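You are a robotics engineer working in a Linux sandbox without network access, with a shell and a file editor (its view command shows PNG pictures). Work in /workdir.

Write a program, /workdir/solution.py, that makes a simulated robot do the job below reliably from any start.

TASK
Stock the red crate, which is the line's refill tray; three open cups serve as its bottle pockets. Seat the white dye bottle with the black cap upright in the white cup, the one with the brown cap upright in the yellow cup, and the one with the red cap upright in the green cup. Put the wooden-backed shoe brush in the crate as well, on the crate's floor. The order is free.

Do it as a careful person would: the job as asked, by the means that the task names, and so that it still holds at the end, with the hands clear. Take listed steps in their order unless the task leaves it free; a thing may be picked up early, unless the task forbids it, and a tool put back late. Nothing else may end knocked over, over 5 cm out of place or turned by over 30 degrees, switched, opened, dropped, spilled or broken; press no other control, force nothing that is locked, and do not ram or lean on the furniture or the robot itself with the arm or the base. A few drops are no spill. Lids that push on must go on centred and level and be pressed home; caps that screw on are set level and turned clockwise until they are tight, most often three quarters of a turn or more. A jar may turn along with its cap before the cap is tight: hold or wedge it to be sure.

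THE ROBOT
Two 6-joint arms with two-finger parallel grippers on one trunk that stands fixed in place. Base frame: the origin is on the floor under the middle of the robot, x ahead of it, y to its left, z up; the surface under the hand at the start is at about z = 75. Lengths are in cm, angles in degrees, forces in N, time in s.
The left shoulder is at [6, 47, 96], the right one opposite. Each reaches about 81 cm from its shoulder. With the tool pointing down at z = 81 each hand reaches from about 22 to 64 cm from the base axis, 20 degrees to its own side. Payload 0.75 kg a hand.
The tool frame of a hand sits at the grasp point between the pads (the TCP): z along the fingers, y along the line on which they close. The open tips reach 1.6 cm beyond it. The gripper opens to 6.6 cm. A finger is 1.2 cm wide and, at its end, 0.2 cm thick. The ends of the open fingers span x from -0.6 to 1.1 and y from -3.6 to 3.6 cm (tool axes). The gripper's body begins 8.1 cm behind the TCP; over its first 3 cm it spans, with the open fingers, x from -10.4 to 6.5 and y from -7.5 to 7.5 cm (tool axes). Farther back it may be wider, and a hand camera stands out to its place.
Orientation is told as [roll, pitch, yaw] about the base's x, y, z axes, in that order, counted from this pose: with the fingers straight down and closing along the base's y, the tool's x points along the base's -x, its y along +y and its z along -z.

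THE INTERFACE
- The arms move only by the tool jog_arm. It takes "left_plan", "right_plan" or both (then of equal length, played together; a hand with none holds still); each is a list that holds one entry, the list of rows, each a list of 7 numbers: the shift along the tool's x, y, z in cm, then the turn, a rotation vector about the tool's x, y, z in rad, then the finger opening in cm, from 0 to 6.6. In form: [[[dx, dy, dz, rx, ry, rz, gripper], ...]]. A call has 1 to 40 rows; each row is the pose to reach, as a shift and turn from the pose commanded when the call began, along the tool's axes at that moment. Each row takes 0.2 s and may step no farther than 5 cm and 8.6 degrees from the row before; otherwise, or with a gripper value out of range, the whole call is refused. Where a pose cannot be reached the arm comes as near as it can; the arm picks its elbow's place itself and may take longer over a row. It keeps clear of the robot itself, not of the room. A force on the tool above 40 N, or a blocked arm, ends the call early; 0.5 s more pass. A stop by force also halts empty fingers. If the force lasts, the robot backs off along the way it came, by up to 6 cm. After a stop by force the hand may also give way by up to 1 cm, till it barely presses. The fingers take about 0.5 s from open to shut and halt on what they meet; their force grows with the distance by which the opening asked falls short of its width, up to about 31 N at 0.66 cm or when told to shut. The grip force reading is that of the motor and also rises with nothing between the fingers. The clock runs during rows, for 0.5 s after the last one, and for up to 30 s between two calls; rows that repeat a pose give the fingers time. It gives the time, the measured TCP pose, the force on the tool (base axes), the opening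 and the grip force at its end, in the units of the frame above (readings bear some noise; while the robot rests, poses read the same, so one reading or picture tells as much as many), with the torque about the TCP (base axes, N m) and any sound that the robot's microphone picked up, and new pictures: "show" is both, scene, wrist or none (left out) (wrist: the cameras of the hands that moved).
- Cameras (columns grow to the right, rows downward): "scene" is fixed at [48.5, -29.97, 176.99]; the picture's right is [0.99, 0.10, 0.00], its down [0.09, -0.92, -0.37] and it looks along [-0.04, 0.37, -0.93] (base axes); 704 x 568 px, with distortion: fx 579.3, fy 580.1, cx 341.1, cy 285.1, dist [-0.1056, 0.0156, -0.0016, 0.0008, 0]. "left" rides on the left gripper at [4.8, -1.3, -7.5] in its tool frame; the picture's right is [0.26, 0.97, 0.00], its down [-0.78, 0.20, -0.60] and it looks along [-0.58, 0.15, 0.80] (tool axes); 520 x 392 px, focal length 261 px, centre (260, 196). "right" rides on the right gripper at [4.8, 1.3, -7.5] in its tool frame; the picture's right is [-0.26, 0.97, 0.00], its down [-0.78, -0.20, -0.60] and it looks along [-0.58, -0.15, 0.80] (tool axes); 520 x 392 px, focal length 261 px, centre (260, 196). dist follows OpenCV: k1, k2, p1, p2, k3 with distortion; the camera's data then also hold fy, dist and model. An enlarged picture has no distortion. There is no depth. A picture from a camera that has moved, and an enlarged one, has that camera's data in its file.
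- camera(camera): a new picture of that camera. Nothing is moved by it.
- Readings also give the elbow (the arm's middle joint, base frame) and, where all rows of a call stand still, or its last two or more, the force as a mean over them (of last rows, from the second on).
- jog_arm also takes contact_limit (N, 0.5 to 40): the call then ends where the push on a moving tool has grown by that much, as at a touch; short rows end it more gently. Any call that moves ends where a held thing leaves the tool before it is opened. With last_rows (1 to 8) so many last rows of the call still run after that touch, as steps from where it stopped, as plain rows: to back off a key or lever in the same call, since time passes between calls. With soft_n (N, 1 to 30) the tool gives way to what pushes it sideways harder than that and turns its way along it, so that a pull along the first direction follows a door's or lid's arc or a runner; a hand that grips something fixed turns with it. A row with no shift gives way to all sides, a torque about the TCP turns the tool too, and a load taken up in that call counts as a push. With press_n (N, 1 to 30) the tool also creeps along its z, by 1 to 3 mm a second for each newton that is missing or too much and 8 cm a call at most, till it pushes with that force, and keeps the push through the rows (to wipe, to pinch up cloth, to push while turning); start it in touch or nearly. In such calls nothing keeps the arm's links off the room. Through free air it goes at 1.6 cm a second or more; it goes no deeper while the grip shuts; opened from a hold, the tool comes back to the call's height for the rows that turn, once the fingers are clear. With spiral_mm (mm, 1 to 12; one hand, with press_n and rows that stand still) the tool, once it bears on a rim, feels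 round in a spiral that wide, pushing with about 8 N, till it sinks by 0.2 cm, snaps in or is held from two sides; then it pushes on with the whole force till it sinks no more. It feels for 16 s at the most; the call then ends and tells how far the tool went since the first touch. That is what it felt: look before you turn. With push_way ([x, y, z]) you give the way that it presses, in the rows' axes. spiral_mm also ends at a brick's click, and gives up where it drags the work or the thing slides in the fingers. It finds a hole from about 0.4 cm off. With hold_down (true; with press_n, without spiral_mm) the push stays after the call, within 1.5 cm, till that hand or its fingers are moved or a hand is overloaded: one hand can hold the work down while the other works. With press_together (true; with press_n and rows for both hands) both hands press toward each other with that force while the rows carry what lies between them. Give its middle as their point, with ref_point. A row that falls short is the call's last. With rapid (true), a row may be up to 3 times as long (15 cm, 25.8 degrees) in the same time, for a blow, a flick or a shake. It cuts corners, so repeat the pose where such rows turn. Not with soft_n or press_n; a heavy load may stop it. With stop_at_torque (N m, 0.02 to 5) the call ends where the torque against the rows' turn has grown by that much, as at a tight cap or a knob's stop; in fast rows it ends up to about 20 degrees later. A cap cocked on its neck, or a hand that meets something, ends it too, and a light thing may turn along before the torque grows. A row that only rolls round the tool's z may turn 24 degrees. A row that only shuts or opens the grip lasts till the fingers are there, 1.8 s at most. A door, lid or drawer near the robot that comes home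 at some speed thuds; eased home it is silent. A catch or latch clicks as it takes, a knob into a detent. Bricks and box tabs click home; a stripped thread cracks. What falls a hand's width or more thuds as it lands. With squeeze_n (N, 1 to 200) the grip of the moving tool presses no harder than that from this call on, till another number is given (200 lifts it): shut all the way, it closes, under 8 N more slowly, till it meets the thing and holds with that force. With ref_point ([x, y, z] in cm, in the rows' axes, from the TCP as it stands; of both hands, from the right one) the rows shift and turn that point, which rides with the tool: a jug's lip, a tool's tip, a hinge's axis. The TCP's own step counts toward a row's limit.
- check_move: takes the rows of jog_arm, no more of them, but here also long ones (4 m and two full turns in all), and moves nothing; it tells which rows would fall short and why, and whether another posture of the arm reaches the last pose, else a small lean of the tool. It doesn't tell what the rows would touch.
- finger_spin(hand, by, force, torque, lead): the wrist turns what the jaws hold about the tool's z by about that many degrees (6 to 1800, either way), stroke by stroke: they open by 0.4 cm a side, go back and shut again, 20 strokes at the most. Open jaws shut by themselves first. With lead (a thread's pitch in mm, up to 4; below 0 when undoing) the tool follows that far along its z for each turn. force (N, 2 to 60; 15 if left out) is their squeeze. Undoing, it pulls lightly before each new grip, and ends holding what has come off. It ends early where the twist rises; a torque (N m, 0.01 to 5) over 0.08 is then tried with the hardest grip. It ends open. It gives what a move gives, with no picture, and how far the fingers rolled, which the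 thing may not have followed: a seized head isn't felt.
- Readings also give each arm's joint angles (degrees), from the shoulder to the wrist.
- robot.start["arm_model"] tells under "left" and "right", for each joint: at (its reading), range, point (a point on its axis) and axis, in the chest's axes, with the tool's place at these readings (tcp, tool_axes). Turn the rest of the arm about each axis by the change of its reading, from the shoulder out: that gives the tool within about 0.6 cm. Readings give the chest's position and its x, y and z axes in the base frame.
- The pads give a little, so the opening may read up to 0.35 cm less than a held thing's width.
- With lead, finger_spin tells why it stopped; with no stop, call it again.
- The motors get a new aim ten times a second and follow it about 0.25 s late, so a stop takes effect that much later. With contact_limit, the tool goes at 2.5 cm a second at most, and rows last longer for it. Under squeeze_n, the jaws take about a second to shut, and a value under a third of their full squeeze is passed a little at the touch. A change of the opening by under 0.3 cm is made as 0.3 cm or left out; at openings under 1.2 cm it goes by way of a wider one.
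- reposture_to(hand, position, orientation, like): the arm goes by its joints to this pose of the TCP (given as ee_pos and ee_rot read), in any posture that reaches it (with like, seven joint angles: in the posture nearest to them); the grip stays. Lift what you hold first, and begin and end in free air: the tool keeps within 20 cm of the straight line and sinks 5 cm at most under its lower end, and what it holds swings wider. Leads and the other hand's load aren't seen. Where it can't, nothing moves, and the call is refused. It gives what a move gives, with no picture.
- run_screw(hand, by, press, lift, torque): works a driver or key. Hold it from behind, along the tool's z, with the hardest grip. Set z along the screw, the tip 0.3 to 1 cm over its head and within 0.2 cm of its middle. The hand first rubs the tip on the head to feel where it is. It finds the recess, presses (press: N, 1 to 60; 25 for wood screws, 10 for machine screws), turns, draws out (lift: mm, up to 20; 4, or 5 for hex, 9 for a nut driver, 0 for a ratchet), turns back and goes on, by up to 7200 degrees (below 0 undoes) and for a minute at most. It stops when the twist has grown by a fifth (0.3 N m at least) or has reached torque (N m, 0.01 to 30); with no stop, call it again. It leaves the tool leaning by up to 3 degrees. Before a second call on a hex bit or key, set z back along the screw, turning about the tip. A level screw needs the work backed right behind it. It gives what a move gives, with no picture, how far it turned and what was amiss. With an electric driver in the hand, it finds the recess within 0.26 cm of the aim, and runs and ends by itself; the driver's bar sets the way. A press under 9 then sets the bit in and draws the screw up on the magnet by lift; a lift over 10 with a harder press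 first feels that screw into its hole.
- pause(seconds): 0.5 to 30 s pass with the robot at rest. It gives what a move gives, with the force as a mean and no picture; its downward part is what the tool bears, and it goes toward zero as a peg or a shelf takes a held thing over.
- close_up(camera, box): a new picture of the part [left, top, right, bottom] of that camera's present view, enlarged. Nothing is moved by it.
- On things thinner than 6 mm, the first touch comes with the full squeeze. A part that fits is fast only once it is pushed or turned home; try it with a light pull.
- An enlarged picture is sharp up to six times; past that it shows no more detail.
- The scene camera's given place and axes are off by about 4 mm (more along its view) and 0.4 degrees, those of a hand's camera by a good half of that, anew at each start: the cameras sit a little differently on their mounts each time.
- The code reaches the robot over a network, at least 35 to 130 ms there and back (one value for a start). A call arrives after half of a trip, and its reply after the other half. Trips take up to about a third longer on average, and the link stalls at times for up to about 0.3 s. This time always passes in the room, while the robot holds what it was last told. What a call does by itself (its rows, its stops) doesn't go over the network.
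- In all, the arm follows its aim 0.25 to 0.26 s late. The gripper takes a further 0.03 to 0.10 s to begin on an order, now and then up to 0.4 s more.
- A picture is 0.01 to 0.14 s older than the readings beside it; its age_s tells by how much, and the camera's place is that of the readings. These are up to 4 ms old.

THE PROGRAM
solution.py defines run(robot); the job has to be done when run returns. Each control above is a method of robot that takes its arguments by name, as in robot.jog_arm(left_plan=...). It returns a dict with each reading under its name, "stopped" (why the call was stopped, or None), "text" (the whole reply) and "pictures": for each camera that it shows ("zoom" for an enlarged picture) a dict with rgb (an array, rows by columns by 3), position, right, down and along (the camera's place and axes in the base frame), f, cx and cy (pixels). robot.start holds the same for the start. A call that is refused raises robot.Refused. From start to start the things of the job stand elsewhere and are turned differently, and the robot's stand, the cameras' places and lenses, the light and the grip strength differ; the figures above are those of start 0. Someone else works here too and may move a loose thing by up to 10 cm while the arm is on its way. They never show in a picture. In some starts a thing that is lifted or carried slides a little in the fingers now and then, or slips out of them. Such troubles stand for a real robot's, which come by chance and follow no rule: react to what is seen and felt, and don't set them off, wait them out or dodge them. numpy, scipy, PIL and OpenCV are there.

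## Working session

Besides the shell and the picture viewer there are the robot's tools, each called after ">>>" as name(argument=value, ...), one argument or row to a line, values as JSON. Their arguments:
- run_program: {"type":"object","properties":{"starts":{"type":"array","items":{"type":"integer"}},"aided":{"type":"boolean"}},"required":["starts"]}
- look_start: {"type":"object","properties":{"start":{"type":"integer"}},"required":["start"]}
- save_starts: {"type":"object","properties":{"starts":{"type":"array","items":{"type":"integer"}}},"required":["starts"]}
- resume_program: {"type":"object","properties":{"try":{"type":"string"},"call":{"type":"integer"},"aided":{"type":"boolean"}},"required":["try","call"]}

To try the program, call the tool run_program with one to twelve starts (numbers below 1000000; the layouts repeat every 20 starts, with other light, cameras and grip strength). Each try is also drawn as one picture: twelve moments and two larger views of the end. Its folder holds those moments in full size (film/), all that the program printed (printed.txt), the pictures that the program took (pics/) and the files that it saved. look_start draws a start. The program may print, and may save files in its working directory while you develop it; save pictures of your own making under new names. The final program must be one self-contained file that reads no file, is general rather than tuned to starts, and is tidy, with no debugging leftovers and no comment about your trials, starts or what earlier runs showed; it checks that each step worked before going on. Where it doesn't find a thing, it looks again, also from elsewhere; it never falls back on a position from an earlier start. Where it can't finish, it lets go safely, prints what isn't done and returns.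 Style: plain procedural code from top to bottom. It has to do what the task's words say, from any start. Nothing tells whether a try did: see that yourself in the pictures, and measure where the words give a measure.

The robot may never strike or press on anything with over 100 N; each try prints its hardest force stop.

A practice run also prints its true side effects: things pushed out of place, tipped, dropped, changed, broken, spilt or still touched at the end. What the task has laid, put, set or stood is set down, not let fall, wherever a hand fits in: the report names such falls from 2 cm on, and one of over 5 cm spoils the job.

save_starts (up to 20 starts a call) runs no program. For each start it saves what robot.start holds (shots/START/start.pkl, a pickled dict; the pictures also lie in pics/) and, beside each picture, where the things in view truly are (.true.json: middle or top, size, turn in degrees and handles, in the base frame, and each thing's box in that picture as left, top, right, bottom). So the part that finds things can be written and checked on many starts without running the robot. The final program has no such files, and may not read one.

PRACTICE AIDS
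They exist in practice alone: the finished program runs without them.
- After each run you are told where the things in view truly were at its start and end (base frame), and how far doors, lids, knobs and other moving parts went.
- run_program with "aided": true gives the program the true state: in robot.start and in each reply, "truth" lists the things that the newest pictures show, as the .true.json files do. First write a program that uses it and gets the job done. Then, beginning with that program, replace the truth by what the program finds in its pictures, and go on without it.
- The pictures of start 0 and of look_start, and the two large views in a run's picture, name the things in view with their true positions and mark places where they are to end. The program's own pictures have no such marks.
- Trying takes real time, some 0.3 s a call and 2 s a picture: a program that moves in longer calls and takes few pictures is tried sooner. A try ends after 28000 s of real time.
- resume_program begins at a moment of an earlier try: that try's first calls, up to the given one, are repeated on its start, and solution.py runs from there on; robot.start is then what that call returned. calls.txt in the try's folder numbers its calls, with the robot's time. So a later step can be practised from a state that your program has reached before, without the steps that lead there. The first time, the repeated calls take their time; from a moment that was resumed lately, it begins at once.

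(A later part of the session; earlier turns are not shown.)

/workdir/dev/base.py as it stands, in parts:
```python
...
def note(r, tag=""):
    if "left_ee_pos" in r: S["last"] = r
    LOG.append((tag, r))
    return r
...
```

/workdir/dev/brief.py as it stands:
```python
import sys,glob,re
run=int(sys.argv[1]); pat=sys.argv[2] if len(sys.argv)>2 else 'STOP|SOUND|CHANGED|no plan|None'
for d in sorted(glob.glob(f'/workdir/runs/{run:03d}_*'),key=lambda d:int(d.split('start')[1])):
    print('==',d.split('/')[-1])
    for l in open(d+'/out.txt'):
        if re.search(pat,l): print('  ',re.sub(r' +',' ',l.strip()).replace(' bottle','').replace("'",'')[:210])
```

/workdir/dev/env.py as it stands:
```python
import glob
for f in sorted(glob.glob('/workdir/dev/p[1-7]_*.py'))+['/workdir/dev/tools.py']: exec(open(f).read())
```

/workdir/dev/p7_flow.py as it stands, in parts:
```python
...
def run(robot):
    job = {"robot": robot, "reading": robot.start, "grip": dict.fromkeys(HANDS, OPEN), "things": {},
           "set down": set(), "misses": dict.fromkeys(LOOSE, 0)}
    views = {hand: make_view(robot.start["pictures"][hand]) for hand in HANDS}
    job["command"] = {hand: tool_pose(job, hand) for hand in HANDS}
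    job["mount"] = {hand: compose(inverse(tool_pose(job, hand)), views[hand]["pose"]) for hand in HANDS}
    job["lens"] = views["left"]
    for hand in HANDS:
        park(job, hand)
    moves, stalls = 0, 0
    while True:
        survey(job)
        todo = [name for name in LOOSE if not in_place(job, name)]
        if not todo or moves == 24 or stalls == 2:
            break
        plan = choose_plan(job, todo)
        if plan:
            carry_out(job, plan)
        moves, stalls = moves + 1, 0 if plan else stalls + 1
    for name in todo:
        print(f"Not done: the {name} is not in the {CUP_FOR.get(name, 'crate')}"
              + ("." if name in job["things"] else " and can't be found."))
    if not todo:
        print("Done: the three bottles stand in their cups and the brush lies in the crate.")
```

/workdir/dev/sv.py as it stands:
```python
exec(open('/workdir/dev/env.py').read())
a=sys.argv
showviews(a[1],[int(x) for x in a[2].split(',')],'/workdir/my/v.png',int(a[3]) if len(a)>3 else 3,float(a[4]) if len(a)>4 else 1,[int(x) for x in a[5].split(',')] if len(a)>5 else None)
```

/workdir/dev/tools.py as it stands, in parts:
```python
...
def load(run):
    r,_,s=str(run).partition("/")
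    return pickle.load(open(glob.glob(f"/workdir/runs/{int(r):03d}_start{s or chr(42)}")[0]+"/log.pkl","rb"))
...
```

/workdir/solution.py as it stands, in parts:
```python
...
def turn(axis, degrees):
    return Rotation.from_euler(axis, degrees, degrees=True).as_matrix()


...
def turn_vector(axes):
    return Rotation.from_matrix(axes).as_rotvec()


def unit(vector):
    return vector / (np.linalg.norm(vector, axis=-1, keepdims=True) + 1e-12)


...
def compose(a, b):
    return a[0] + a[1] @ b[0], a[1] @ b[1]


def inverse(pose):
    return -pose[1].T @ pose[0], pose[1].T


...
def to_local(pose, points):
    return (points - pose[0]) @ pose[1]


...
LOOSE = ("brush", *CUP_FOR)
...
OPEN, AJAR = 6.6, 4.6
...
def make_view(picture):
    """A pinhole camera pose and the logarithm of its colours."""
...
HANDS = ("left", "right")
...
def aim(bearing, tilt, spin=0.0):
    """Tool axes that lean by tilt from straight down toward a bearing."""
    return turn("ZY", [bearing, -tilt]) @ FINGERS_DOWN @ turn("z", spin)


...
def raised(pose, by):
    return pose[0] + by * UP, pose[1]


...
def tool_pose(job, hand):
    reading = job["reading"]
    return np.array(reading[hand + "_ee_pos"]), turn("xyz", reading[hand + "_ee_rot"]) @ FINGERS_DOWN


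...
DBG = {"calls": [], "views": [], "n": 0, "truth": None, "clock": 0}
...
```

>>> run_program(
  starts=[13,9,16,1,2,4],
  aided=true,
)

```text
start 13: the program ran to its end; ended at 257 s after 150 calls; force stops 1, the hardest at 40 N; side effects: none; picture: runs/014_start13/film.png
truly, at the start (base frame, cm): black dye bottle middle [41.0, 41.0, 82.4], turned -90.0 degrees; mix cup top [55.0, 26.0, 75.8], turned -90.0 degrees; brown dye bottle middle [54.0, 41.0, 82.4], turned -90.0 degrees; mixed cup top [55.0, 15.0, 75.8], turned -90.0 degrees; red dye bottle middle [38.0, -11.0, 82.4], turned -90.0 degrees; dirty cup top [55.0, 4.0, 75.8], turned -90.0 degrees; shoe brush middle [55.0, -12.0, 76.9], turned 0.0 degrees; reject crate middle [49.0, 15.0, 80.0], turned -90.0 degrees; red dye bottle cap middle [38.0, -11.0, 89.2], turned -90.0 degrees; black dye bottle cap middle [41.0, 41.0, 89.2], turned -90.0 degrees; brown dye bottle cap middle [54.0, 41.0, 89.2], turned -90.0 degrees; used glue cup middle [55.0, 4.0, 79.4], turned -90.0 degrees; batch cup middle [55.0, 15.0, 79.9], turned -90.0 degrees; mixing cup middle [55.0, 26.0, 79.9], turned -90.0 degrees
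truly, at the end (base frame, cm): black dye bottle middle [55.7, 25.9, 83.2], turned -101.0 degrees; brown dye bottle middle [55.5, 15.0, 83.2], turned -117.0 degrees; red dye bottle middle [55.6, 3.7, 83.2], turned -91.0 degrees; dirty cup top [55.1, 4.0, 75.8], turned -90.0 degrees; shoe brush middle [43.4, 6.6, 77.3], turned 90.0 degrees; reject crate middle [49.0, 15.0, 80.0], turned -90.0 degrees; outsole middle [45.3, -38.0, 78.6], turned -86.0 degrees; outsole middle [45.3, -37.0, 77.3], turned -90.0 degrees
Done: the three bottles stand in their cups and the brush lies in the crate.

start 9: the program ran to its end; ended at 781 s after 552 calls; force stops 0; side effects: dye red tipped; dye red was dropped, not set down; picture: runs/014_start9/film.png
truly, at the start (base frame, cm): black dye bottle middle [36.0, 41.0, 82.4], turned -90.0 degrees; mix cup top [50.0, 26.0, 75.8], turned -90.0 degrees; brown dye bottle middle [49.0, 41.0, 82.4], turned -90.0 degrees; mixed cup top [50.0, 15.0, 75.8], turned -90.0 degrees; red dye bottle middle [33.0, -11.0, 82.4], turned -90.0 degrees; dirty cup top [50.0, 4.0, 75.8], turned -90.0 degrees; shoe brush middle [50.0, -12.0, 76.9], turned 0.0 degrees; reject crate middle [44.0, 15.0, 80.0], turned -90.0 degrees; red dye bottle cap middle [33.0, -11.0, 89.2], turned -90.0 degrees; black dye bottle cap middle [36.0, 41.0, 89.2], turned -90.0 degrees; brown dye bottle cap middle [49.0, 41.0, 89.2], turned -90.0 degrees; used glue cup middle [50.0, 4.0, 79.4], turned -90.0 degrees; batch cup middle [50.0, 15.0, 79.9], turned -90.0 degrees; mixing cup middle [50.0, 26.0, 79.9], turned -90.0 degrees; outsole middle [40.3, -38.0, 78.6], turned -86.0 degrees; outsole middle [40.3, -37.0, 77.3], turned -90.0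 degrees
truly, at the end (base frame, cm): black dye bottle middle [50.3, 25.8, 83.2], turned -105.0 degrees; brown dye bottle middle [50.4, 14.9, 83.2], turned -119.0 degrees; red dye bottle middle [24.8, -4.1, 77.8], turned -124.0 degrees; dirty cup top [50.0, 4.0, 75.8], turned -90.0 degrees; shoe brush middle [39.3, 6.8, 77.3], turned 90.0 degrees; reject crate middle [44.0, 15.0, 80.0], turned -90.0 degrees; outsole middle [40.3, -38.0, 78.6], turned -86.0 degrees; outsole middle [40.3, -37.0, 77.3], turned -90.0 degrees; pattern board middle [46.0, -41.0, 75.8], turned -88.0 degrees; black dye bottle cap middle [50.3, 25.8, 89.9], turned -105.0 degrees; outsole middle [52.3, -40.9, 78.6], turned -79.0 degrees
Not done: the red bottle is not in the green cup.

start 16: the program ran to its end; ended at 218 s after 135 calls; force stops 0; side effects: none; picture: runs/014_start16/film.png
truly, at the start (base frame, cm): black dye bottle middle [46.0, 36.0, 82.4], turned -90.0 degrees; mix cup top [60.0, 21.0, 75.8], turned -90.0 degrees; brown dye bottle middle [59.0, 36.0, 82.4], turned -90.0 degrees; mixed cup top [60.0, 10.0, 75.8], turned -90.0 degrees; red dye bottle middle [43.0, -16.0, 82.4], turned -90.0 degrees; dirty cup top [60.0, -1.0, 75.8], turned -90.0 degrees; shoe brush middle [60.0, -17.0, 76.9], turned 0.0 degrees; reject crate middle [54.0, 10.0, 80.0], turned -90.0 degrees; red dye bottle cap middle [43.0, -16.0, 89.2], turned -90.0 degrees; black dye bottle cap middle [46.0, 36.0, 89.2], turned -90.0 degrees; used glue cup middle [60.0, -1.0, 79.4], turned -90.0 degrees; batch cup middle [60.0, 10.0, 79.9], turned -90.0 degrees; brown dye bottle cap middle [59.0, 36.0, 89.2], turned -90.0 degrees; mixing cup middle [60.0, 21.0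, 79.9], turned -90.0 degrees
truly, at the end (base frame, cm): black dye bottle middle [60.4, 20.9, 83.2], turned -104.0 degrees; brown dye bottle middle [60.5, 10.2, 83.2], turned -115.0 degrees; red dye bottle middle [60.0, -1.2, 83.2], turned -90.0 degrees; dirty cup top [60.0, -1.0, 75.8], turned -90.0 degrees; shoe brush middle [48.7, 1.9, 77.3], turned 89.0 degrees; reject crate middle [54.0, 10.0, 80.0], turned -90.0 degrees
Done: the three bottles stand in their cups and the brush lies in the crate.

start 1: the program ran to its end; ended at 283 s after 150 calls; force stops 0; side effects: none; picture: runs/014_start1/film.png
truly, at the start (base frame, cm): black dye bottle middle [36.0, 36.0, 82.4], turned -90.0 degrees; mix cup top [50.0, 21.0, 75.8], turned -90.0 degrees; brown dye bottle middle [49.0, 36.0, 82.4], turned -90.0 degrees; mixed cup top [50.0, 10.0, 75.8], turned -90.0 degrees; red dye bottle middle [33.0, -16.0, 82.4], turned -90.0 degrees; dirty cup top [50.0, -1.0, 75.8], turned -90.0 degrees; shoe brush middle [50.0, -17.0, 76.9], turned 0.0 degrees; reject crate middle [44.0, 10.0, 80.0], turned -90.0 degrees; red dye bottle cap middle [33.0, -16.0, 89.2], turned -90.0 degrees; black dye bottle cap middle [36.0, 36.0, 89.2], turned -90.0 degrees; brown dye bottle cap middle [49.0, 36.0, 89.2], turned -90.0 degrees; used glue cup middle [50.0, -1.0, 79.4], turned -90.0 degrees; batch cup middle [50.0, 10.0, 79.9], turned -90.0 degrees; mixing cup middle [50.0, 21.0, 79.9], turned -90.0 degrees
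truly, at the end (base frame, cm): black dye bottle middle [50.6, 21.4, 83.2], turned -107.0 degrees; mix cup top [50.0, 21.0, 75.8], turned -90.0 degrees; brown dye bottle middle [50.3, 10.1, 83.2], turned -122.0 degrees; red dye bottle middle [50.0, -1.0, 83.2], turned -89.0 degrees; dirty cup top [50.0, -1.0, 75.8], turned -90.0 degrees; shoe brush middle [39.4, 2.0, 77.3], turned 90.0 degrees; reject crate middle [44.0, 10.0, 80.0], turned -90.0 degrees; outsole middle [40.3, -43.0, 78.6], turned -86.0 degrees; outsole middle [40.3, -42.0, 77.3], turned -90.0 degrees; pattern board middle [46.0, -46.0, 75.8], turned -88.0 degrees; outsole middle [52.3, -45.9, 78.6], turned -79.0 degrees; outsole middle [52.3, -45.0, 77.3], turned -82.0 degrees
Done: the three bottles stand in their cups and the brush lies in the crate.

start 2: the program ran to its end; ended at 292 s after 160 calls; force stops 0; side effects: none; picture: runs/014_start2/film.png
truly, at the start (base frame, cm): black dye bottle middle [36.0, 36.0, 82.4], turned -90.0 degrees; mix cup top [50.0, 21.0, 75.8], turned -90.0 degrees; brown dye bottle middle [49.0, 36.0, 82.4], turned -90.0 degrees; mixed cup top [50.0, 10.0, 75.8], turned -90.0 degrees; red dye bottle middle [33.0, -16.0, 82.4], turned -90.0 degrees; dirty cup top [50.0, -1.0, 75.8], turned -90.0 degrees; shoe brush middle [50.0, -17.0, 76.9], turned 0.0 degrees; reject crate middle [44.0, 10.0, 80.0], turned -90.0 degrees; red dye bottle cap middle [33.0, -16.0, 89.2], turned -90.0 degrees; black dye bottle cap middle [36.0, 36.0, 89.2], turned -90.0 degrees; brown dye bottle cap middle [49.0, 36.0, 89.2], turned -90.0 degrees; used glue cup middle [50.0, -1.0, 79.4], turned -90.0 degrees; batch cup middle [50.0, 10.0, 79.9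], turned -90.0 degrees; mixing cup middle [50.0, 21.0, 79.9], turned -90.0 degrees; outsole middle [40.3, -42.0, 77.3], turned -90.0 degrees; outsole middle [40.3, -43.0, 78.6], turned -86.0 degrees
truly, at the end (base frame, cm): black dye bottle middle [50.0, 20.6, 83.2], turned -101.0 degrees; brown dye bottle middle [50.2, 10.4, 83.2], turned -117.0 degrees; red dye bottle middle [50.6, -0.7, 83.2], turned -105.0 degrees; dirty cup top [50.0, -1.0, 75.8], turned -90.0 degrees; shoe brush middle [39.6, 2.9, 77.3], turned -90.0 degrees; reject crate middle [44.0, 10.0, 80.0], turned -90.0 degrees; outsole middle [40.3, -43.0, 78.6], turned -86.0 degrees; outsole middle [40.3, -42.0, 77.3], turned -90.0 degrees; pattern board middle [46.0, -46.0, 75.8], turned -88.0 degrees; outsole middle [52.3, -45.9, 78.6], turned -79.0 degrees; outsole middle [52.3, -45.0, 77.3], turned -82.0 degrees
Done: the three bottles stand in their cups and the brush lies in the crate.

start 4: the program ran to its end; ended at 216 s after 117 calls; force stops 0; side effects: none; picture: runs/014_start4/film.png
truly, at the start (base frame, cm): black dye bottle middle [36.0, 31.0, 82.4], turned -90.0 degrees; mix cup top [50.0, 16.0, 75.8], turned -90.0 degrees; brown dye bottle middle [49.0, 31.0, 82.4], turned -90.0 degrees; mixed cup top [50.0, 5.0, 75.8], turned -90.0 degrees; red dye bottle middle [33.0, -21.0, 82.4], turned -90.0 degrees; dirty cup top [50.0, -6.0, 75.8], turned -90.0 degrees; shoe brush middle [50.0, -22.0, 76.9], turned 0.0 degrees; reject crate middle [44.0, 5.0, 80.0], turned -90.0 degrees; red dye bottle cap middle [33.0, -21.0, 89.2], turned -90.0 degrees; black dye bottle cap middle [36.0, 31.0, 89.2], turned -90.0 degrees; brown dye bottle cap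 middle [49.0, 31.0, 89.2], turned -90.0 degrees; used glue cup middle [50.0, -6.0, 79.4], turned -90.0 degrees; mixing cup middle [50.0, 16.0, 79.9], turned -90.0 degrees; batch cup middle [50.0, 5.0, 79.9], turned -90.0 degrees
truly, at the end (base frame, cm): black dye bottle middle [50.0, 16.0, 83.2], turned -100.0 degrees; brown dye bottle middle [50.5, 5.2, 83.2], turned -117.0 degrees; mixed cup top [50.0, 5.0, 75.8], turned -90.0 degrees; red dye bottle middle [50.2, -5.8, 83.2], turned -93.0 degrees; dirty cup top [50.0, -6.0, 75.8], turned -90.0 degrees; shoe brush middle [39.3, -1.4, 77.3], turned 88.0 degrees; reject crate middle [44.0, 5.0, 80.0], turned -90.0 degrees; outsole middle [40.4, -48.0, 78.6], turned -86.0 degrees; outsole middle [40.4, -47.0, 77.3], turned -90.0 degrees; pattern board middle [46.0, -51.0, 75.8], turned -88.0 degrees; outsole middle [52.3, -50.9, 78.6], turned -79.0 degrees; outsole middle [52.4, -50.0, 77.3], turned -82.0 degrees
Done: the three bottles stand in their cups and the brush lies in the crate.
```

```bash
cd /workdir && python3 dev/brief.py 14 'STOP|SOUND|no plan|None|DISTURBED|MISSING|let go|hinge|relay' | cut -c1-150 | head -60; echo; awk '/plan red bottle hinge/{c++} c==1||c==2' runs/014_start9/out.txt | grep -v found | sed 's/  */ /g' | cut -c1-170 | head -40
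```

```text
== 014_start1
== 014_start2
   109 195s STOP stopped in row 7 (right hand): the held thing left the tool; the commanded pose is now the measured one
   126 231s STOP stopped in row 7 (right hand): the held thing left the tool; the commanded pose is now the measured one
== 014_start4
== 014_start9
   107 186s STOP stopped in row 4 (right hand): the held thing left the tool; the commanded pose is now the measured one
   107 186s SOUND heard thud, thud
   111 198s plan red hinge 6.3 left [-75.14 49.32 78.74 0. -0. 40.51] None
   133 225s plan red hinge 6.65 left [-75.26 49.19 78.73 -7.62 6.49 40.21] None
   154 251s plan red hinge 6.65 left [-75.26 49.19 78.73 -7.62 6.49 40.18] None
   176 278s plan red hinge 6.89 right [ 75.1 48.14 78.68 7.01 -18.78 69.11] None
   198 307s plan red hinge 6.89 right [ 75.09 48.14 78.68 7. -18.78 69.11] None
   219 337s plan red hinge 7.4 right [ 74.54 47.98 78.73 -3.32 9.44 -109.46] None
   243 370s plan red hinge 7.4 right [ 74.55 47.98 78.73 -3.31 9.44 -109.44] None
   267 403s plan red hinge 6.64 right [74.92 48.08 78.73 3.37 -9.42 70.19] None
   288 433s plan red hinge 6.64 right [74.92 48.09 78.73 3.38 -9.42 70.18] None
   310 462s plan red hinge 6.69 right [74.55 47.98 78.73 -3.32 9.44 70.54] None
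   332 493s plan red hinge 6.69 right [74.55 47.97 78.73 -3.31 9.44 70.57] None
   353 522s plan red hinge 7.31 left [-74.9 49.56 78.68 15.52 -12.77 38.53] None
   375 550s plan red hinge 7.3 left [-74.9 49.56 78.68 15.52 -12.78 38.53] None
   397 576s plan red hinge 6.4 right [74.73 48.03 78.74 -0. 0. 70.63] None
   418 605s plan red hinge 6.4 right [74.73 48.03 78.74 -0. 0. 70.63] None
   440 634s plan red hinge 6.66 right [ 74.73 48.03 78.74 -0. 0. -109.36] None
   464 668s plan red hinge 6.66 right [ 74.73 48.03 78.74 -0. 0. -109.37] None
   487 700s plan red hinge 7.1 left [-75.01 49.44 78.73 7.65 -6.46 39.94] None
   509 727s plan red hinge 7.12 left [-75.01 49.44 78.73 7.65 -6.46 39.95] None
   531 754s plan red hinge 6.3 left [-75.14 49.32 78.74 0. -0. 40.52] None
== 014_start13
   135 234s STOP stopped in row 4 (right hand): the force on the tool passed its limit at 40 N (the readings are from after the
== 014_start16

111 198s plan red bottle hinge 6.3 left [-75.14 49.32 78.74 0. -0. 40.51] None
111 198s travel left [18.65 -0.67 99. ] (0, 0)
115 209s take red bottle 3.0 match 0.89 error [ 0.02 -0.39 8.01] | off [-0.5 -0.9 -0. ] ax [-0.6 -0.9] v38
117 210s take red bottle 0.2 match 0.78 error [ 0.26 -0.36 6.41] | off [-0.7 -0.8 0.1] ax [-0.1 -0.2] v39
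119 211s take red bottle 0 match 0.78 error [ 0.22 -0.37 6.39] | off [-0.7 -0.8 0.1] ax [-0.1 -0.2] v40
121 212s take red bottle 0 match 0.81 error [ 0.2 -0.39 6.36] | off [-0.7 -0.8 0.1] ax [-0.2 -0.2] v41
123 213s take red bottle 0 match 0.78 error [ 0.23 -0.41 6.26] | off [-0.8 -0.7 0.1] ax [-0.1 -0.1] v42
125 214s take red bottle 0 match 0.86 error [ 0.12 -0.42 6.36] | off [-0.7 -0.8 0.1] ax [-0.2 -0.3] v43
127 214s take red bottle 0 match 0.78 error [ 0.2 -0.44 6.2 ] | off [-0.8 -0.7 0.1] ax [-0.1 -0.1] v44
129 215s take red bottle 0 match 0.76 error [ 0.13 -0.44 6.25] | off [-0.7 -0.8 0.1] ax [-0.2 -0.2] v45
131 218s travel left [ 24.13 55.45 110. ] (0, 0)
133 225s plan red bottle hinge 6.65 left [-75.26 49.19 78.73 -7.62 6.49 40.21] None
133 225s travel left [17.51 0.12 99. ] (0, 0)
136 236s take red bottle 3.0 match 0.83 error [ 0.19 -0.18 6.95] | off [-0.8 -0.8 0.2] ax [-0.1 -0.1] v46
138 236s take red bottle 0.2 match 0.8 error [-0.09 -0.14 6.76] | off [-0.6 -0.9 0.1] ax [-0.4 -0.6] v47
140 237s take red bottle 0 match 0.8 error [-0.13 -0.15 6.77] | off [-0.6 -1. 0.1] ax [-0.5 -0.7] v48
142 238s take red bottle 0 match 0.79 error [-0.15 -0.17 6.75] | off [-0.6 -0.9 0.1] ax [-0.5 -0.7] v49
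144 239s take red bottle 0 match 0.78 error [-0.16 -0.19 6.71] | off [-0.6 -1. 0. ] ax [-0.5 -0.7] v50
146 240s take red bottle 0 match 0.77 error [-0.2 -0.2 6.71] | off [-0.6 -1. 0. ] ax [-0.5 -0.7] v51
148 241s take red bottle 0 match 0.75 error [-0.18 -0.23 6.64] | off [-0.6 -0.9 0.1] ax [-0.4 -0.6] v52
150 242s take red bottle 0 match 0.75 error [-0.11 -0.26 6.51] | off [-0.7 -0.9 0.1] ax [-0.3 -0.4] v53
152 245s travel left [ 24.13 55.45 110. ] (0, 0)
```

```bash
cd /workdir && cat > /tmp/a.py <<'EOF'
exec(open('dev/env.py').read())
D=load('14/9')
for k in (114,116,118):
    r=D['calls'][k][2]; print(k,r['text'][:330].replace('\n',' | '),'\n',r['left_ee_pos'],r['left_contact_force'],[x for x in r if x not in ('text','pictures','truth')][-4:])
for k,c in enumerate(D['calls']):
    if c[0]=='jog_arm' and 176<k<300 and 'short' in c[2]['text']: print(k,c[2]['right_ee_pos'],c[2]['text'][:150].replace('\n',' | ')) if k%7==0 else None
a=D['calls'][111][2]['pictures']['scene']['rgb'][:,:,::-1]; b=D['calls'][117][2]['pictures']['left']['rgb'][:,:,::-1]
cv2.imwrite('my/v.png',np.hstack([a,cv2.resize(b,(753,568))]))
EOF
python3 /tmp/a.py; sed -n '/^9[0-9] /p;/^10[0-9] /p' runs/014_start9/out.txt | grep -v found | sed 's/  */ /g' | cut -c1-150
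```

```text
114 clock: 209.0 | left_ee_pos: [18.95, -0.59, 86.5] | left_ee_rot: [0.2, -1.0, -34.4] | left_contact_force: [2.7, -5.5, 6.5] | left_wrist_torque: [0.33, 0.05, -0.05] | left_gripper_width: 4.6 | left_grip_force: 0.1 | left_joint angles: [75.1, 33.0, 0.0, 79.4, -0.9, 67.0, 41.0] | left_elbow: [11.5, 26.4, 117.92] | right_ee_pos: [24.05, -55.65, 109.64 
 [18.95, -0.59, 86.5] [2.7, -5.5, 6.5] ['right_elbow', "left joints allow a turn about the tool's z of", 'chest position', 'chest axes']
116 clock: 210.1 | left_ee_pos: [18.92, -0.64, 85.22] | left_ee_rot: [0.2, -1.0, -34.4] | left_contact_force: [2.6, -5.2, 6.0] | left_wrist_torque: [0.34, 0.03, -0.02] | left_gripper_width: 4.6 | left_grip_force: 0.0 | left_joint angles: [75.1, 34.2, 0.0, 80.0, -0.9, 65.2, 41.0] | left_elbow: [11.58, 26.0, 117.49] | left hand out of reach, approached 
 [18.92, -0.64, 85.22] [2.6, -5.2, 6.0] ['right_elbow', "left joints allow a turn about the tool's z of", 'chest position', 'chest axes']
118 clock: 210.9 | left_ee_pos: [18.91, -0.62, 85.19] | left_ee_rot: [0.2, -1.0, -34.4] | left_contact_force: [1.3, -4.8, 5.3] | left_wrist_torque: [0.3, 0.07, -0.02] | left_gripper_width: 4.6 | left_grip_force: 0.2 | left_joint angles: [75.1, 34.2, 0.0, 80.0, -0.8, 65.2, 41.0] | left_elbow: [11.6, 25.9, 117.5] | left hand out of reach, approached as 
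 [18.91, -0.62, 85.19] [1.3, -4.8, 5.3] ['right_elbow', "left joints allow a turn about the tool's z of", 'chest position', 'chest axes']
189 [16.75, 1.04, 84.95] clock: 294.8 | left_ee_pos: [24.4, 55.68, 109.23] | left_ee_rot: [-0.6, -8.7, 25.0] | left_contact_force: [4.3, 2.2, 0.5] | left_wrist_torque: [0.08, -0.11, 0
210 [16.63, 0.88, 85.03] clock: 324.4 | left_ee_pos: [24.33, 55.64, 109.3] | left_ee_rot: [-0.6, -8.9, 25.0] | left_contact_force: [2.1, 0.6, 0.8] | left_wrist_torque: [0.01, -0.02, 0
231 [19.61, -1.29, 84.9] clock: 355.0 | left_ee_pos: [24.3, 55.6, 109.35] | left_ee_rot: [-0.6, -9.0, 25.0] | left_contact_force: [1.3, 1.0, 0.9] | left_wrist_torque: [0.01, -0.01, 0.
259 [19.74, -1.17, 84.79] clock: 390.0 | left_ee_pos: [24.29, 55.6, 109.38] | left_ee_rot: [-0.6, -9.1, 24.9] | left_contact_force: [1.7, -0.1, 0.4] | left_wrist_torque: [-0.01, 0.01, 
273 [17.72, 0.32, 85.06] clock: 417.7 | left_ee_pos: [24.28, 55.59, 109.39] | left_ee_rot: [-0.6, -9.1, 24.9] | left_contact_force: [-0.6, 0.8, 0.2] | left_wrist_torque: [-0.01, 0.0, 
91 159s plan red bottle cap 2.6 right [ 53.4 43.77 89.88 -40. 0. 0. ] (array([49.48, 3.65, 75.8 ]), 0)
91 159s travel left [ 31.42 9.04 100.26] (0, 0)
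93 169s register {'crate': 0.8, 'white cup': 0.97, 'yellow cup': 0.97, 'green cup': 1.0} v32
93 169s travel right [ 29.41 -15.48 99. ] (0, 0)
97 175s take red bottle 3.0 match 1.0 error [-0.58 0.05 7.53] | off [-0.3 -0.3 0.5] ax [-1.1 -0. ] v33
99 177s take red bottle 0.2 match 1.0 error [ 0.03 -0.24 2.91] | off [-0.2 -0.6 0.3] ax [-1.5 -0. ] v34
101 178s take red bottle 0 match 1.0 error [-0.56 -0. 0.13] | off [-0.3 -0.7 0.3] ax [-1.8 0.3] v35
103 179s take red bottle 0 match 1.0 error [ 0.14 0.07 -0.03] | off [-0.2 -0.7 0.3] ax [-1.6 0.1] v36
104 181s width 2.65
106 184s lifted red bottle match 0.99 w 2.65 slid [ 0.02 -0.18 -0.03] tilt 3 | off [-0.5 -0.3 0.3] ax [-1. 0.2] v37
106 184s travel right [ 49.13 3.36 104.44] (0, 0)
107 186s STOP stopped in row 4 (right hand): the held thing left the tool; the commanded pose is now the measured one
107 186s SOUND heard thud, thud
108 187s travel right [ 24.13 -55.45 110. ] (0, 0)
109 192s travel left [ 24.13 55.45 110. ] (0, 0)
```

View /workdir/my/v.png

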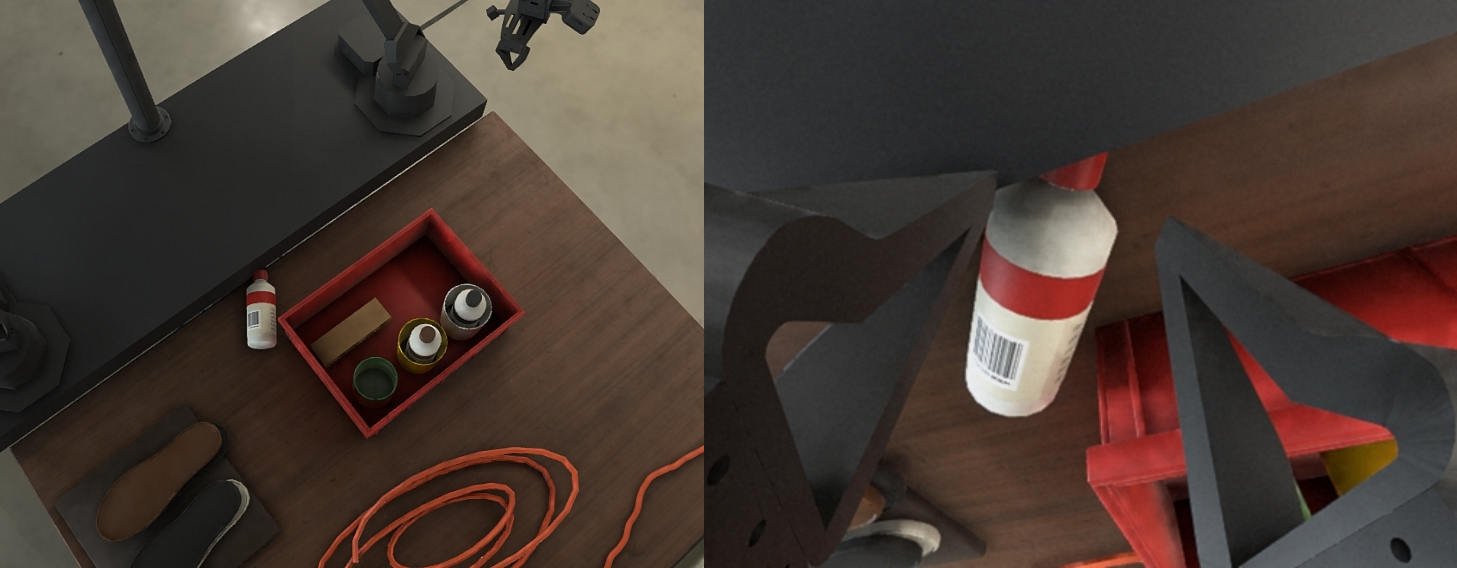

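```bash
cd /workdir && cat > /tmp/a.py <<'EOF'
exec(open('dev/env.py').read())
D=load('14/9'); print(D['calls'][116][2]['text'].split('\n')[9][:400]); print([ (k,v) for k,v in D['calls'][116][2].items() if 'reach' in k or 'short' in k])
def ray(pic,px):
    K=np.array([[pic['f'],0,pic['cx']],[0,pic.get('fy',pic['f']),pic['cy']],[0,0,1]])
    n=cv2.undistortPoints(np.array([[px]],float),K,np.array(pic['dist'],float))[0,0]
    return np.array(pic['position']),unit(np.array([pic['right'],pic['down'],pic['along']]).T@np.append(n,1))
s0=pickle.load(open('shots/0/start.pkl','rb'))['pictures']['scene']; s9=D['calls'][111][2]['pictures']['scene']
A=np.zeros((3,3));b=np.zeros(3)
for pic,px in ((s0,(244.5,42)),(s9,(487,100))):
    o,d=ray(pic,px); M=np.eye(3)-np.outer(d,d); A+=M; b+=M@o
print(np.linalg.solve(A,b))
EOF
python3 /tmp/a.py
cat > dev/e8.py <<'EOF'

def begin(robot):
    start = robot.pause(seconds=0.5)
    job = {"robot": robot, "reading": start, "grip": dict.fromkeys(HANDS, OPEN), "things": {}, "set down": set(), "misses": dict.fromkeys(LOOSE, 0)}
    pics = {hand: robot.camera(camera=hand)["pictures"][hand] for hand in HANDS}
    views = {hand: make_view(pics[hand]) for hand in HANDS}
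    DBG["calls"][0] = ("start", {}, {**start, "pictures": pics})
    job["command"] = {hand: tool_pose(job, hand) for hand in HANDS}
    job["mount"] = {hand: compose(inverse(tool_pose(job, hand)), views[hand]["pose"]) for hand in HANDS}
    job["lens"] = views["left"]
    return job

def run(robot):
    job = begin(robot)
    for hand in ("left", "right"):
      for x, tilt in ((19, 0), (21, 0), (23, 0), (25, 0), (27, 0), (29, 0), (21, -20), (23, -20)):
        start = job["command"][hand]
        tool = np.array([x, 0, 78.7]), aim(0, tilt) @ turn("z", 0)
        poses = [raised(tool, 20), raised(tool, 7), tool]
        rows = [[*to_local(start, p).tolist(), *turn_vector(start[1].T @ a).tolist(), 4.6] for p, a in poses]
        r = robot.check_move(**{hand + "_plan": [rows]})
        print(hand, x, tilt, {k: v for k, v in r.items() if k != "pictures"} if x in (19, 29) and hand == "left" else r["text"][:200])
EOF
cat dev/p[1-7]_* dev/e8.py dev/p9_* > solution.py
```

```text
left hand out of reach, approached as far as the arm can: row 2 (row 2: the arm would meet the robot's body; short by 1.3 cm and 0.0 degrees)
[('left hand out of reach, approached as far as the arm can', "row 2 (row 2: the arm would meet the robot's body; short by 1.3 cm and 0.0 degrees)")]
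[19.67 56.4  88.56]
```

>>> resume_program(
  try="014_start9",
  call=111,
  aided=true,
)

```text
start 9: the program ran to its end; ended at 200 s after 19 calls; force stops 0; side effects: dye red tipped; dye red was dropped, not set down; picture: runs/015_start9/film.png
truly, at the start (base frame, cm): black dye bottle middle [36.0, 41.0, 82.4], turned -90.0 degrees; mix cup top [50.0, 26.0, 75.8], turned -90.0 degrees; brown dye bottle middle [49.0, 41.0, 82.4], turned -90.0 degrees; mixed cup top [50.0, 15.0, 75.8], turned -90.0 degrees; red dye bottle middle [33.0, -11.0, 82.4], turned -90.0 degrees; dirty cup top [50.0, 4.0, 75.8], turned -90.0 degrees; shoe brush middle [50.0, -12.0, 76.9], turned 0.0 degrees; reject crate middle [44.0, 15.0, 80.0], turned -90.0 degrees; red dye bottle cap middle [33.0, -11.0, 89.2], turned -90.0 degrees; black dye bottle cap middle [36.0, 41.0, 89.2], turned -90.0 degrees; brown dye bottle cap middle [49.0, 41.0, 89.2], turned -90.0 degrees; used glue cup middle [50.0, 4.0, 79.4], turned -90.0 degrees; batch cup middle [50.0, 15.0, 79.9], turned -90.0 degrees; mixing cup middle [50.0, 26.0, 79.9], turned -90.0 degrees; outsole middle [40.3, -38.0, 78.6], turned -86.0 degrees; outsole middle [40.3, -37.0, 77.3], turned -90.0 degrees
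truly, at the end (base frame, cm): black dye bottle middle [50.3, 25.8, 83.2], turned -105.0 degrees; brown dye bottle middle [50.4, 14.9, 83.2], turned -119.0 degrees; red dye bottle middle [24.8, -4.1, 77.8], turned -124.0 degrees; dirty cup top [50.0, 4.0, 75.8], turned -90.0 degrees; shoe brush middle [39.3, 6.8, 77.3], turned 90.0 degrees; reject crate middle [44.0, 15.0, 80.0], turned -90.0 degrees; outsole middle [40.3, -38.0, 78.6], turned -86.0 degrees; outsole middle [40.3, -37.0, 77.3], turned -90.0 degrees; pattern board middle [46.0, -41.0, 75.8], turned -88.0 degrees; black dye bottle cap middle [50.3, 25.8, 89.9], turned -105.0 degrees; outsole middle [52.3, -40.9, 78.6], turned -79.0 degrees
 0, 'foot_top_z': [75.0, 76.6]}, {'name': 'black dye bottle cap', 'centre': [50.3, 25.8, 89.9], 'size': [2.8, 2.7, 1.9], 'yaw': -105.0, 'tilt': 0, 'foot_top_z': [89.0, 90.9]}, {'name': 'outsole', 'centre': [52.3, -40.9, 78.6], 'size': [27.8, 10.1, 1.4], 'yaw': -79.0, 'tilt': 0, 'foot_top_z': [77.9, 79.3]}]}
left 21 0 every row is in reach
left 23 0 every row is in reach
left 25 0 every row is in reach
left 27 0 every row is in reach
left 29 0 {'stopped': None, 'text': 'every row is in reach', 'every row is in reach': '', 'truth': [{'name': 'black dye bottle', 'centre': [50.3, 25.8, 83.2], 'size': [5.6, 5.5, 14.8], 'yaw': -105.0, 'tilt': 0, 'foot_top_z': [75.8, 90.6]}, {'name': 'brown dye bottle', 'centre': [50.4, 14.9, 83.2], 'size': [5.6, 5.5, 14.8], 'yaw': -119.0, 'tilt': 0, 'foot_top_z': [75.8, 90.6]}, {'name': 'red dye bottle', 'centre': [24.8, -4.1, 77.8], 'size': [5.6, 5.5, 14.8], 'yaw': -124.0, 'tilt': 90, 'foot_top_z': [74.0, 81.6]}, {'name': 'dirty cup', 'top': [50.0, 4.0, 75.8], 'size': [5.5, 5.5], 'yaw': -90.0}, {'name': 'shoe brush', 'centre': [39.3, 6.8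, 77.3], 'size': [16.0, 5.2, 3.8], 'yaw': 90.0, 'tilt': 0, 'foot_top_z': [75.4, 79.2]}, {'name': 'reject crate', 'centre': [44.0, 15.0, 80.0], 'size': [36.0, 26.0, 10.0], 'yaw': -90.0, 'tilt': 0, 'foot_top_z': [75.0, 85.0]}, {'name': 'outsole', 'centre': [40.3, -38.0, 78.6], 'size': [27.8, 10.1, 1.4], 'yaw': -86.0, 'tilt': 0, 'foot_top_z': [77.9, 79.3]}, {'name': 'outsole', 'centre': [40.3, -37.0, 77.3], 'size': [27.8, 10.1, 1.4], 'yaw': -90.0, 'tilt': 0, 'foot_top_z': [76.6, 77.9]}, {'name': 'pattern board', 'centre': [46.0, -41.0, 75.8], 'size': [30.0, 30.0, 1.6], 'yaw': -88.0, 'tilt': 0, 'foot_top_z': [75.0, 76.6]}, {'name': 'black dye bottle cap', 'centre': [50.3, 25.8, 89.9], 'size': [2.8, 2.7, 1.9], 'yaw': -105.0, 'tilt': 0, 'foot_top_z': [89.0, 90.9]}, {'name': 'outsole', 'centre': [52.3, -40.9, 78.6], 'size': [27.8, 10.1, 1.4], 'yaw': -79.0, 'tilt': 0, 'foot_top_z': [77.9, 79.3]}]}
left 21 -20 every row is in reach
left 23 -20 every row is in reach
right 19 0 right hand would fall short: row 3 (row 3: the arm would meet the robot's body; short by 1.6 cm and 0.0 degrees; no clear posture reaches the last pose from here; it does with the tool turned by [0.0,
right 21 0 every row is in reach
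right 23 0 every row is in reach
right 25 0 every row is in reach
right 27 0 every row is in reach
right 29 0 every row is in reach
right 21 -20 every row is in reach
right 23 -20 every row is in reach
```

```bash
cd /workdir && cat > /tmp/a.py <<'EOF'
exec(open('dev/env.py').read())
for d in sorted(glob.glob('runs/01[34]_*')):
    D=pickle.load(open(d+'/log.pkl','rb')); n=0
    for k,c in enumerate(D['calls']):
        if c[0]=='jog_arm':
            for key,v in c[2].items():
                if 'reach' in key and n<3:
                    h='left' if 'left_plan' in c[1] else 'right'; n+=1
                    print(d[5:],k,len(c[1][h+'_plan'][0]),c[2][h+'_ee_pos'],c[2]['stopped'],v[:170])
EOF
python3 /tmp/a.py; grep -h "put" runs/014_*/out.txt | awk '{print $1}' | wc -l;  for d in runs/014_*; do echo $d $(grep -c "put" $d/out.txt) $(grep -c " take " $d/out.txt); done; sed -n '/plan red/,$p' runs/014_start13/out.txt | grep -v found | sed 's/  */ /g' | cut -c1-150 | tail -22; ls -la --time-style=full-iso runs/014_*/out.txt | awk '{print $7,$9}'
```

```text
013_start13 109 5 [35.85, -13.3, 92.77] None row 4 (row 4: the arm can't take that pose from this posture; short by 0.9 cm and 2.0 degrees)
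013_start13 111 4 [36.0, -12.89, 91.25] None row 2 (row 2: the arm can't take that pose from this posture; short by 1.1 cm and 0.0 degrees)
013_start9 138 3 [47.1, 41.03, 90.26] None row 2 (row 2: the arm can't take that pose from this posture; short by 1.1 cm and 0.0 degrees)
014_start13 107 13 [37.15, -10.68, 90.24] None row 2 (row 2: the arm can't take that pose from this posture; short by 1.2 cm and 0.0 degrees)
014_start13 109 23 [37.06, -10.76, 90.24] None row 1 (row 1: the arm can't take that pose from this posture; short by 0.6 cm and 0.0 degrees)
014_start13 122 5 [35.38, -13.19, 93.0] None row 4 (row 4: the arm can't take that pose from this posture; short by 1.0 cm and 2.0 degrees)
014_start16 110 4 [40.25, -18.32, 93.43] None row 3 (row 3: the arm can't take that pose from this posture; short by 0.7 cm and 2.0 degrees)
014_start16 112 4 [40.6, -17.73, 91.66] None row 2 (row 2: the arm can't take that pose from this posture; short by 0.6 cm and 0.0 degrees)
014_start2 144 13 [32.1, -17.62, 91.99] None row 3 (row 3: the arm can't take that pose from this posture; short by 0.4 cm and 0.0 degrees)
014_start9 116 5 [18.92, -0.64, 85.22] None row 2 (row 2: the arm would meet the robot's body; short by 1.3 cm and 0.0 degrees)
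014_start9 118 6 [18.91, -0.62, 85.19] None row 1 (row 1: the arm would meet the robot's body; short by 1.3 cm and 0.0 degrees)
014_start9 120 6 [18.89, -0.59, 85.15] None row 1 (row 1: the arm would meet the robot's body; short by 1.4 cm and 0.0 degrees)
119
runs/014_start1 22 20
runs/014_start13 22 21
runs/014_start16 20 22
runs/014_start2 21 22
runs/014_start4 19 14
runs/014_start9 15 175
113 200s travel left [ 24.13 55.45 110. ] (0, 0)
115 205s plan red bottle cap 2.39 right [ 48.54 46.96 89.76 -50. -0. -0. ] (array([55.27, 4.06, 75.8 ]), 0)
115 205s travel left [ 42.31 17.79 100.29] (0, 0)
117 213s register {'crate': 0.0, 'white cup': 1.0, 'yellow cup': 0.78, 'green cup': 0.95} v40
117 213s travel right [ 33.54 -15.82 99. ] (0, 0)
121 220s take red bottle 3.0 match 1.0 error [0.3 0.67 8.27] | off [ 0.2 -0.1 0.4] ax [-2.6 -0.5] v41
123 221s take red bottle 0.2 match 1.0 error [0.31 0.43 3.72] | off [-0.1 0.1 0.5] ax [-2.4 0.1] v42
125 222s take red bottle 0 match 1.0 error [-0.28 0.37 3.13] | off [-0.1 0.1 0.5] ax [-2.5 0.4] v43
127 224s take red bottle 0 match 1.0 error [-0.28 0.2 0.04] | off [-0.4 0.2 0.4] ax [-2.8 0.7] v44
129 225s take red bottle 0 match 1.0 error [ 0.13 -0.08 -0.09] | off [-0.3 0.1 0.3] ax [-2.6 0.7] v45
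130 226s width 2.63
132 227s lifted red bottle match 1.0 w 2.63 slid [ 0.02 -0. -0.01] tilt 3 | off [-0.3 0. 0.3] ax [-2.5 0.8] v46
132 227s travel right [ 54.84 3.72 104.32] (6, 4)
134 233s put red bottle [0.88, 0.49] error [ 0.18 -0.77 -15.08] askew 1.8 w 2.63 | off [-0.3 0.5 -0.2] ax [-0.3 -0.3] v47
135 234s STOP stopped in row 4 (right hand): the force on the tool passed its limit at 40 N (the readings are from after the
137 236s put red bottle [0.96, 0.56] error [ -0.42 -0.23 -10.46] askew 0.4 w 2.63 | off [ 0. 0.6 -0.2] ax [ 0.6 -1. ] v48
139 237s put red bottle [0.97, 0.61] error [-0.33 -0.08 -9.47] askew 0.2 w 2.63 | off [-0.1 0.4 -0.2] ax [-0.4 -0.6] v49
141 239s put red bottle [0.98, 0.62] error [ 0.3 0.22 -3.76] askew 1.0 w 2.63 | off [-0.2 0.6 -0.1] ax [ 0.1 -0.3] v50
143 241s put red bottle [1.0, 0.58] error [-0.41 -0.59 -1.62] askew 0.9 w 2.63 | off [-0.2 0.6 -0.1] ax [-0.2 -0.7] v51
145 243s put red bottle [1.0, 0.59] error [-0.26 -0.62 0.07] askew 2.0 w 2.63 | off [-0. 1.1 -0.1] ax [ 1.5 -1.3] v52
147 247s travel right [ 24.13 -55.45 110. ] (0, 0)
148 252s travel left [ 24.13 55.45 110. ] (0, 0)
22:17:24.150355188 runs/014_start1/out.txt
22:13:34.974345522 runs/014_start13/out.txt
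22:09:34.306335371 runs/014_start16/out.txt
22:16:40.026353327 runs/014_start2/out.txt
22:09:14.830334550 runs/014_start4/out.txt
23:07:17.526481444 runs/014_start9/out.txt
```

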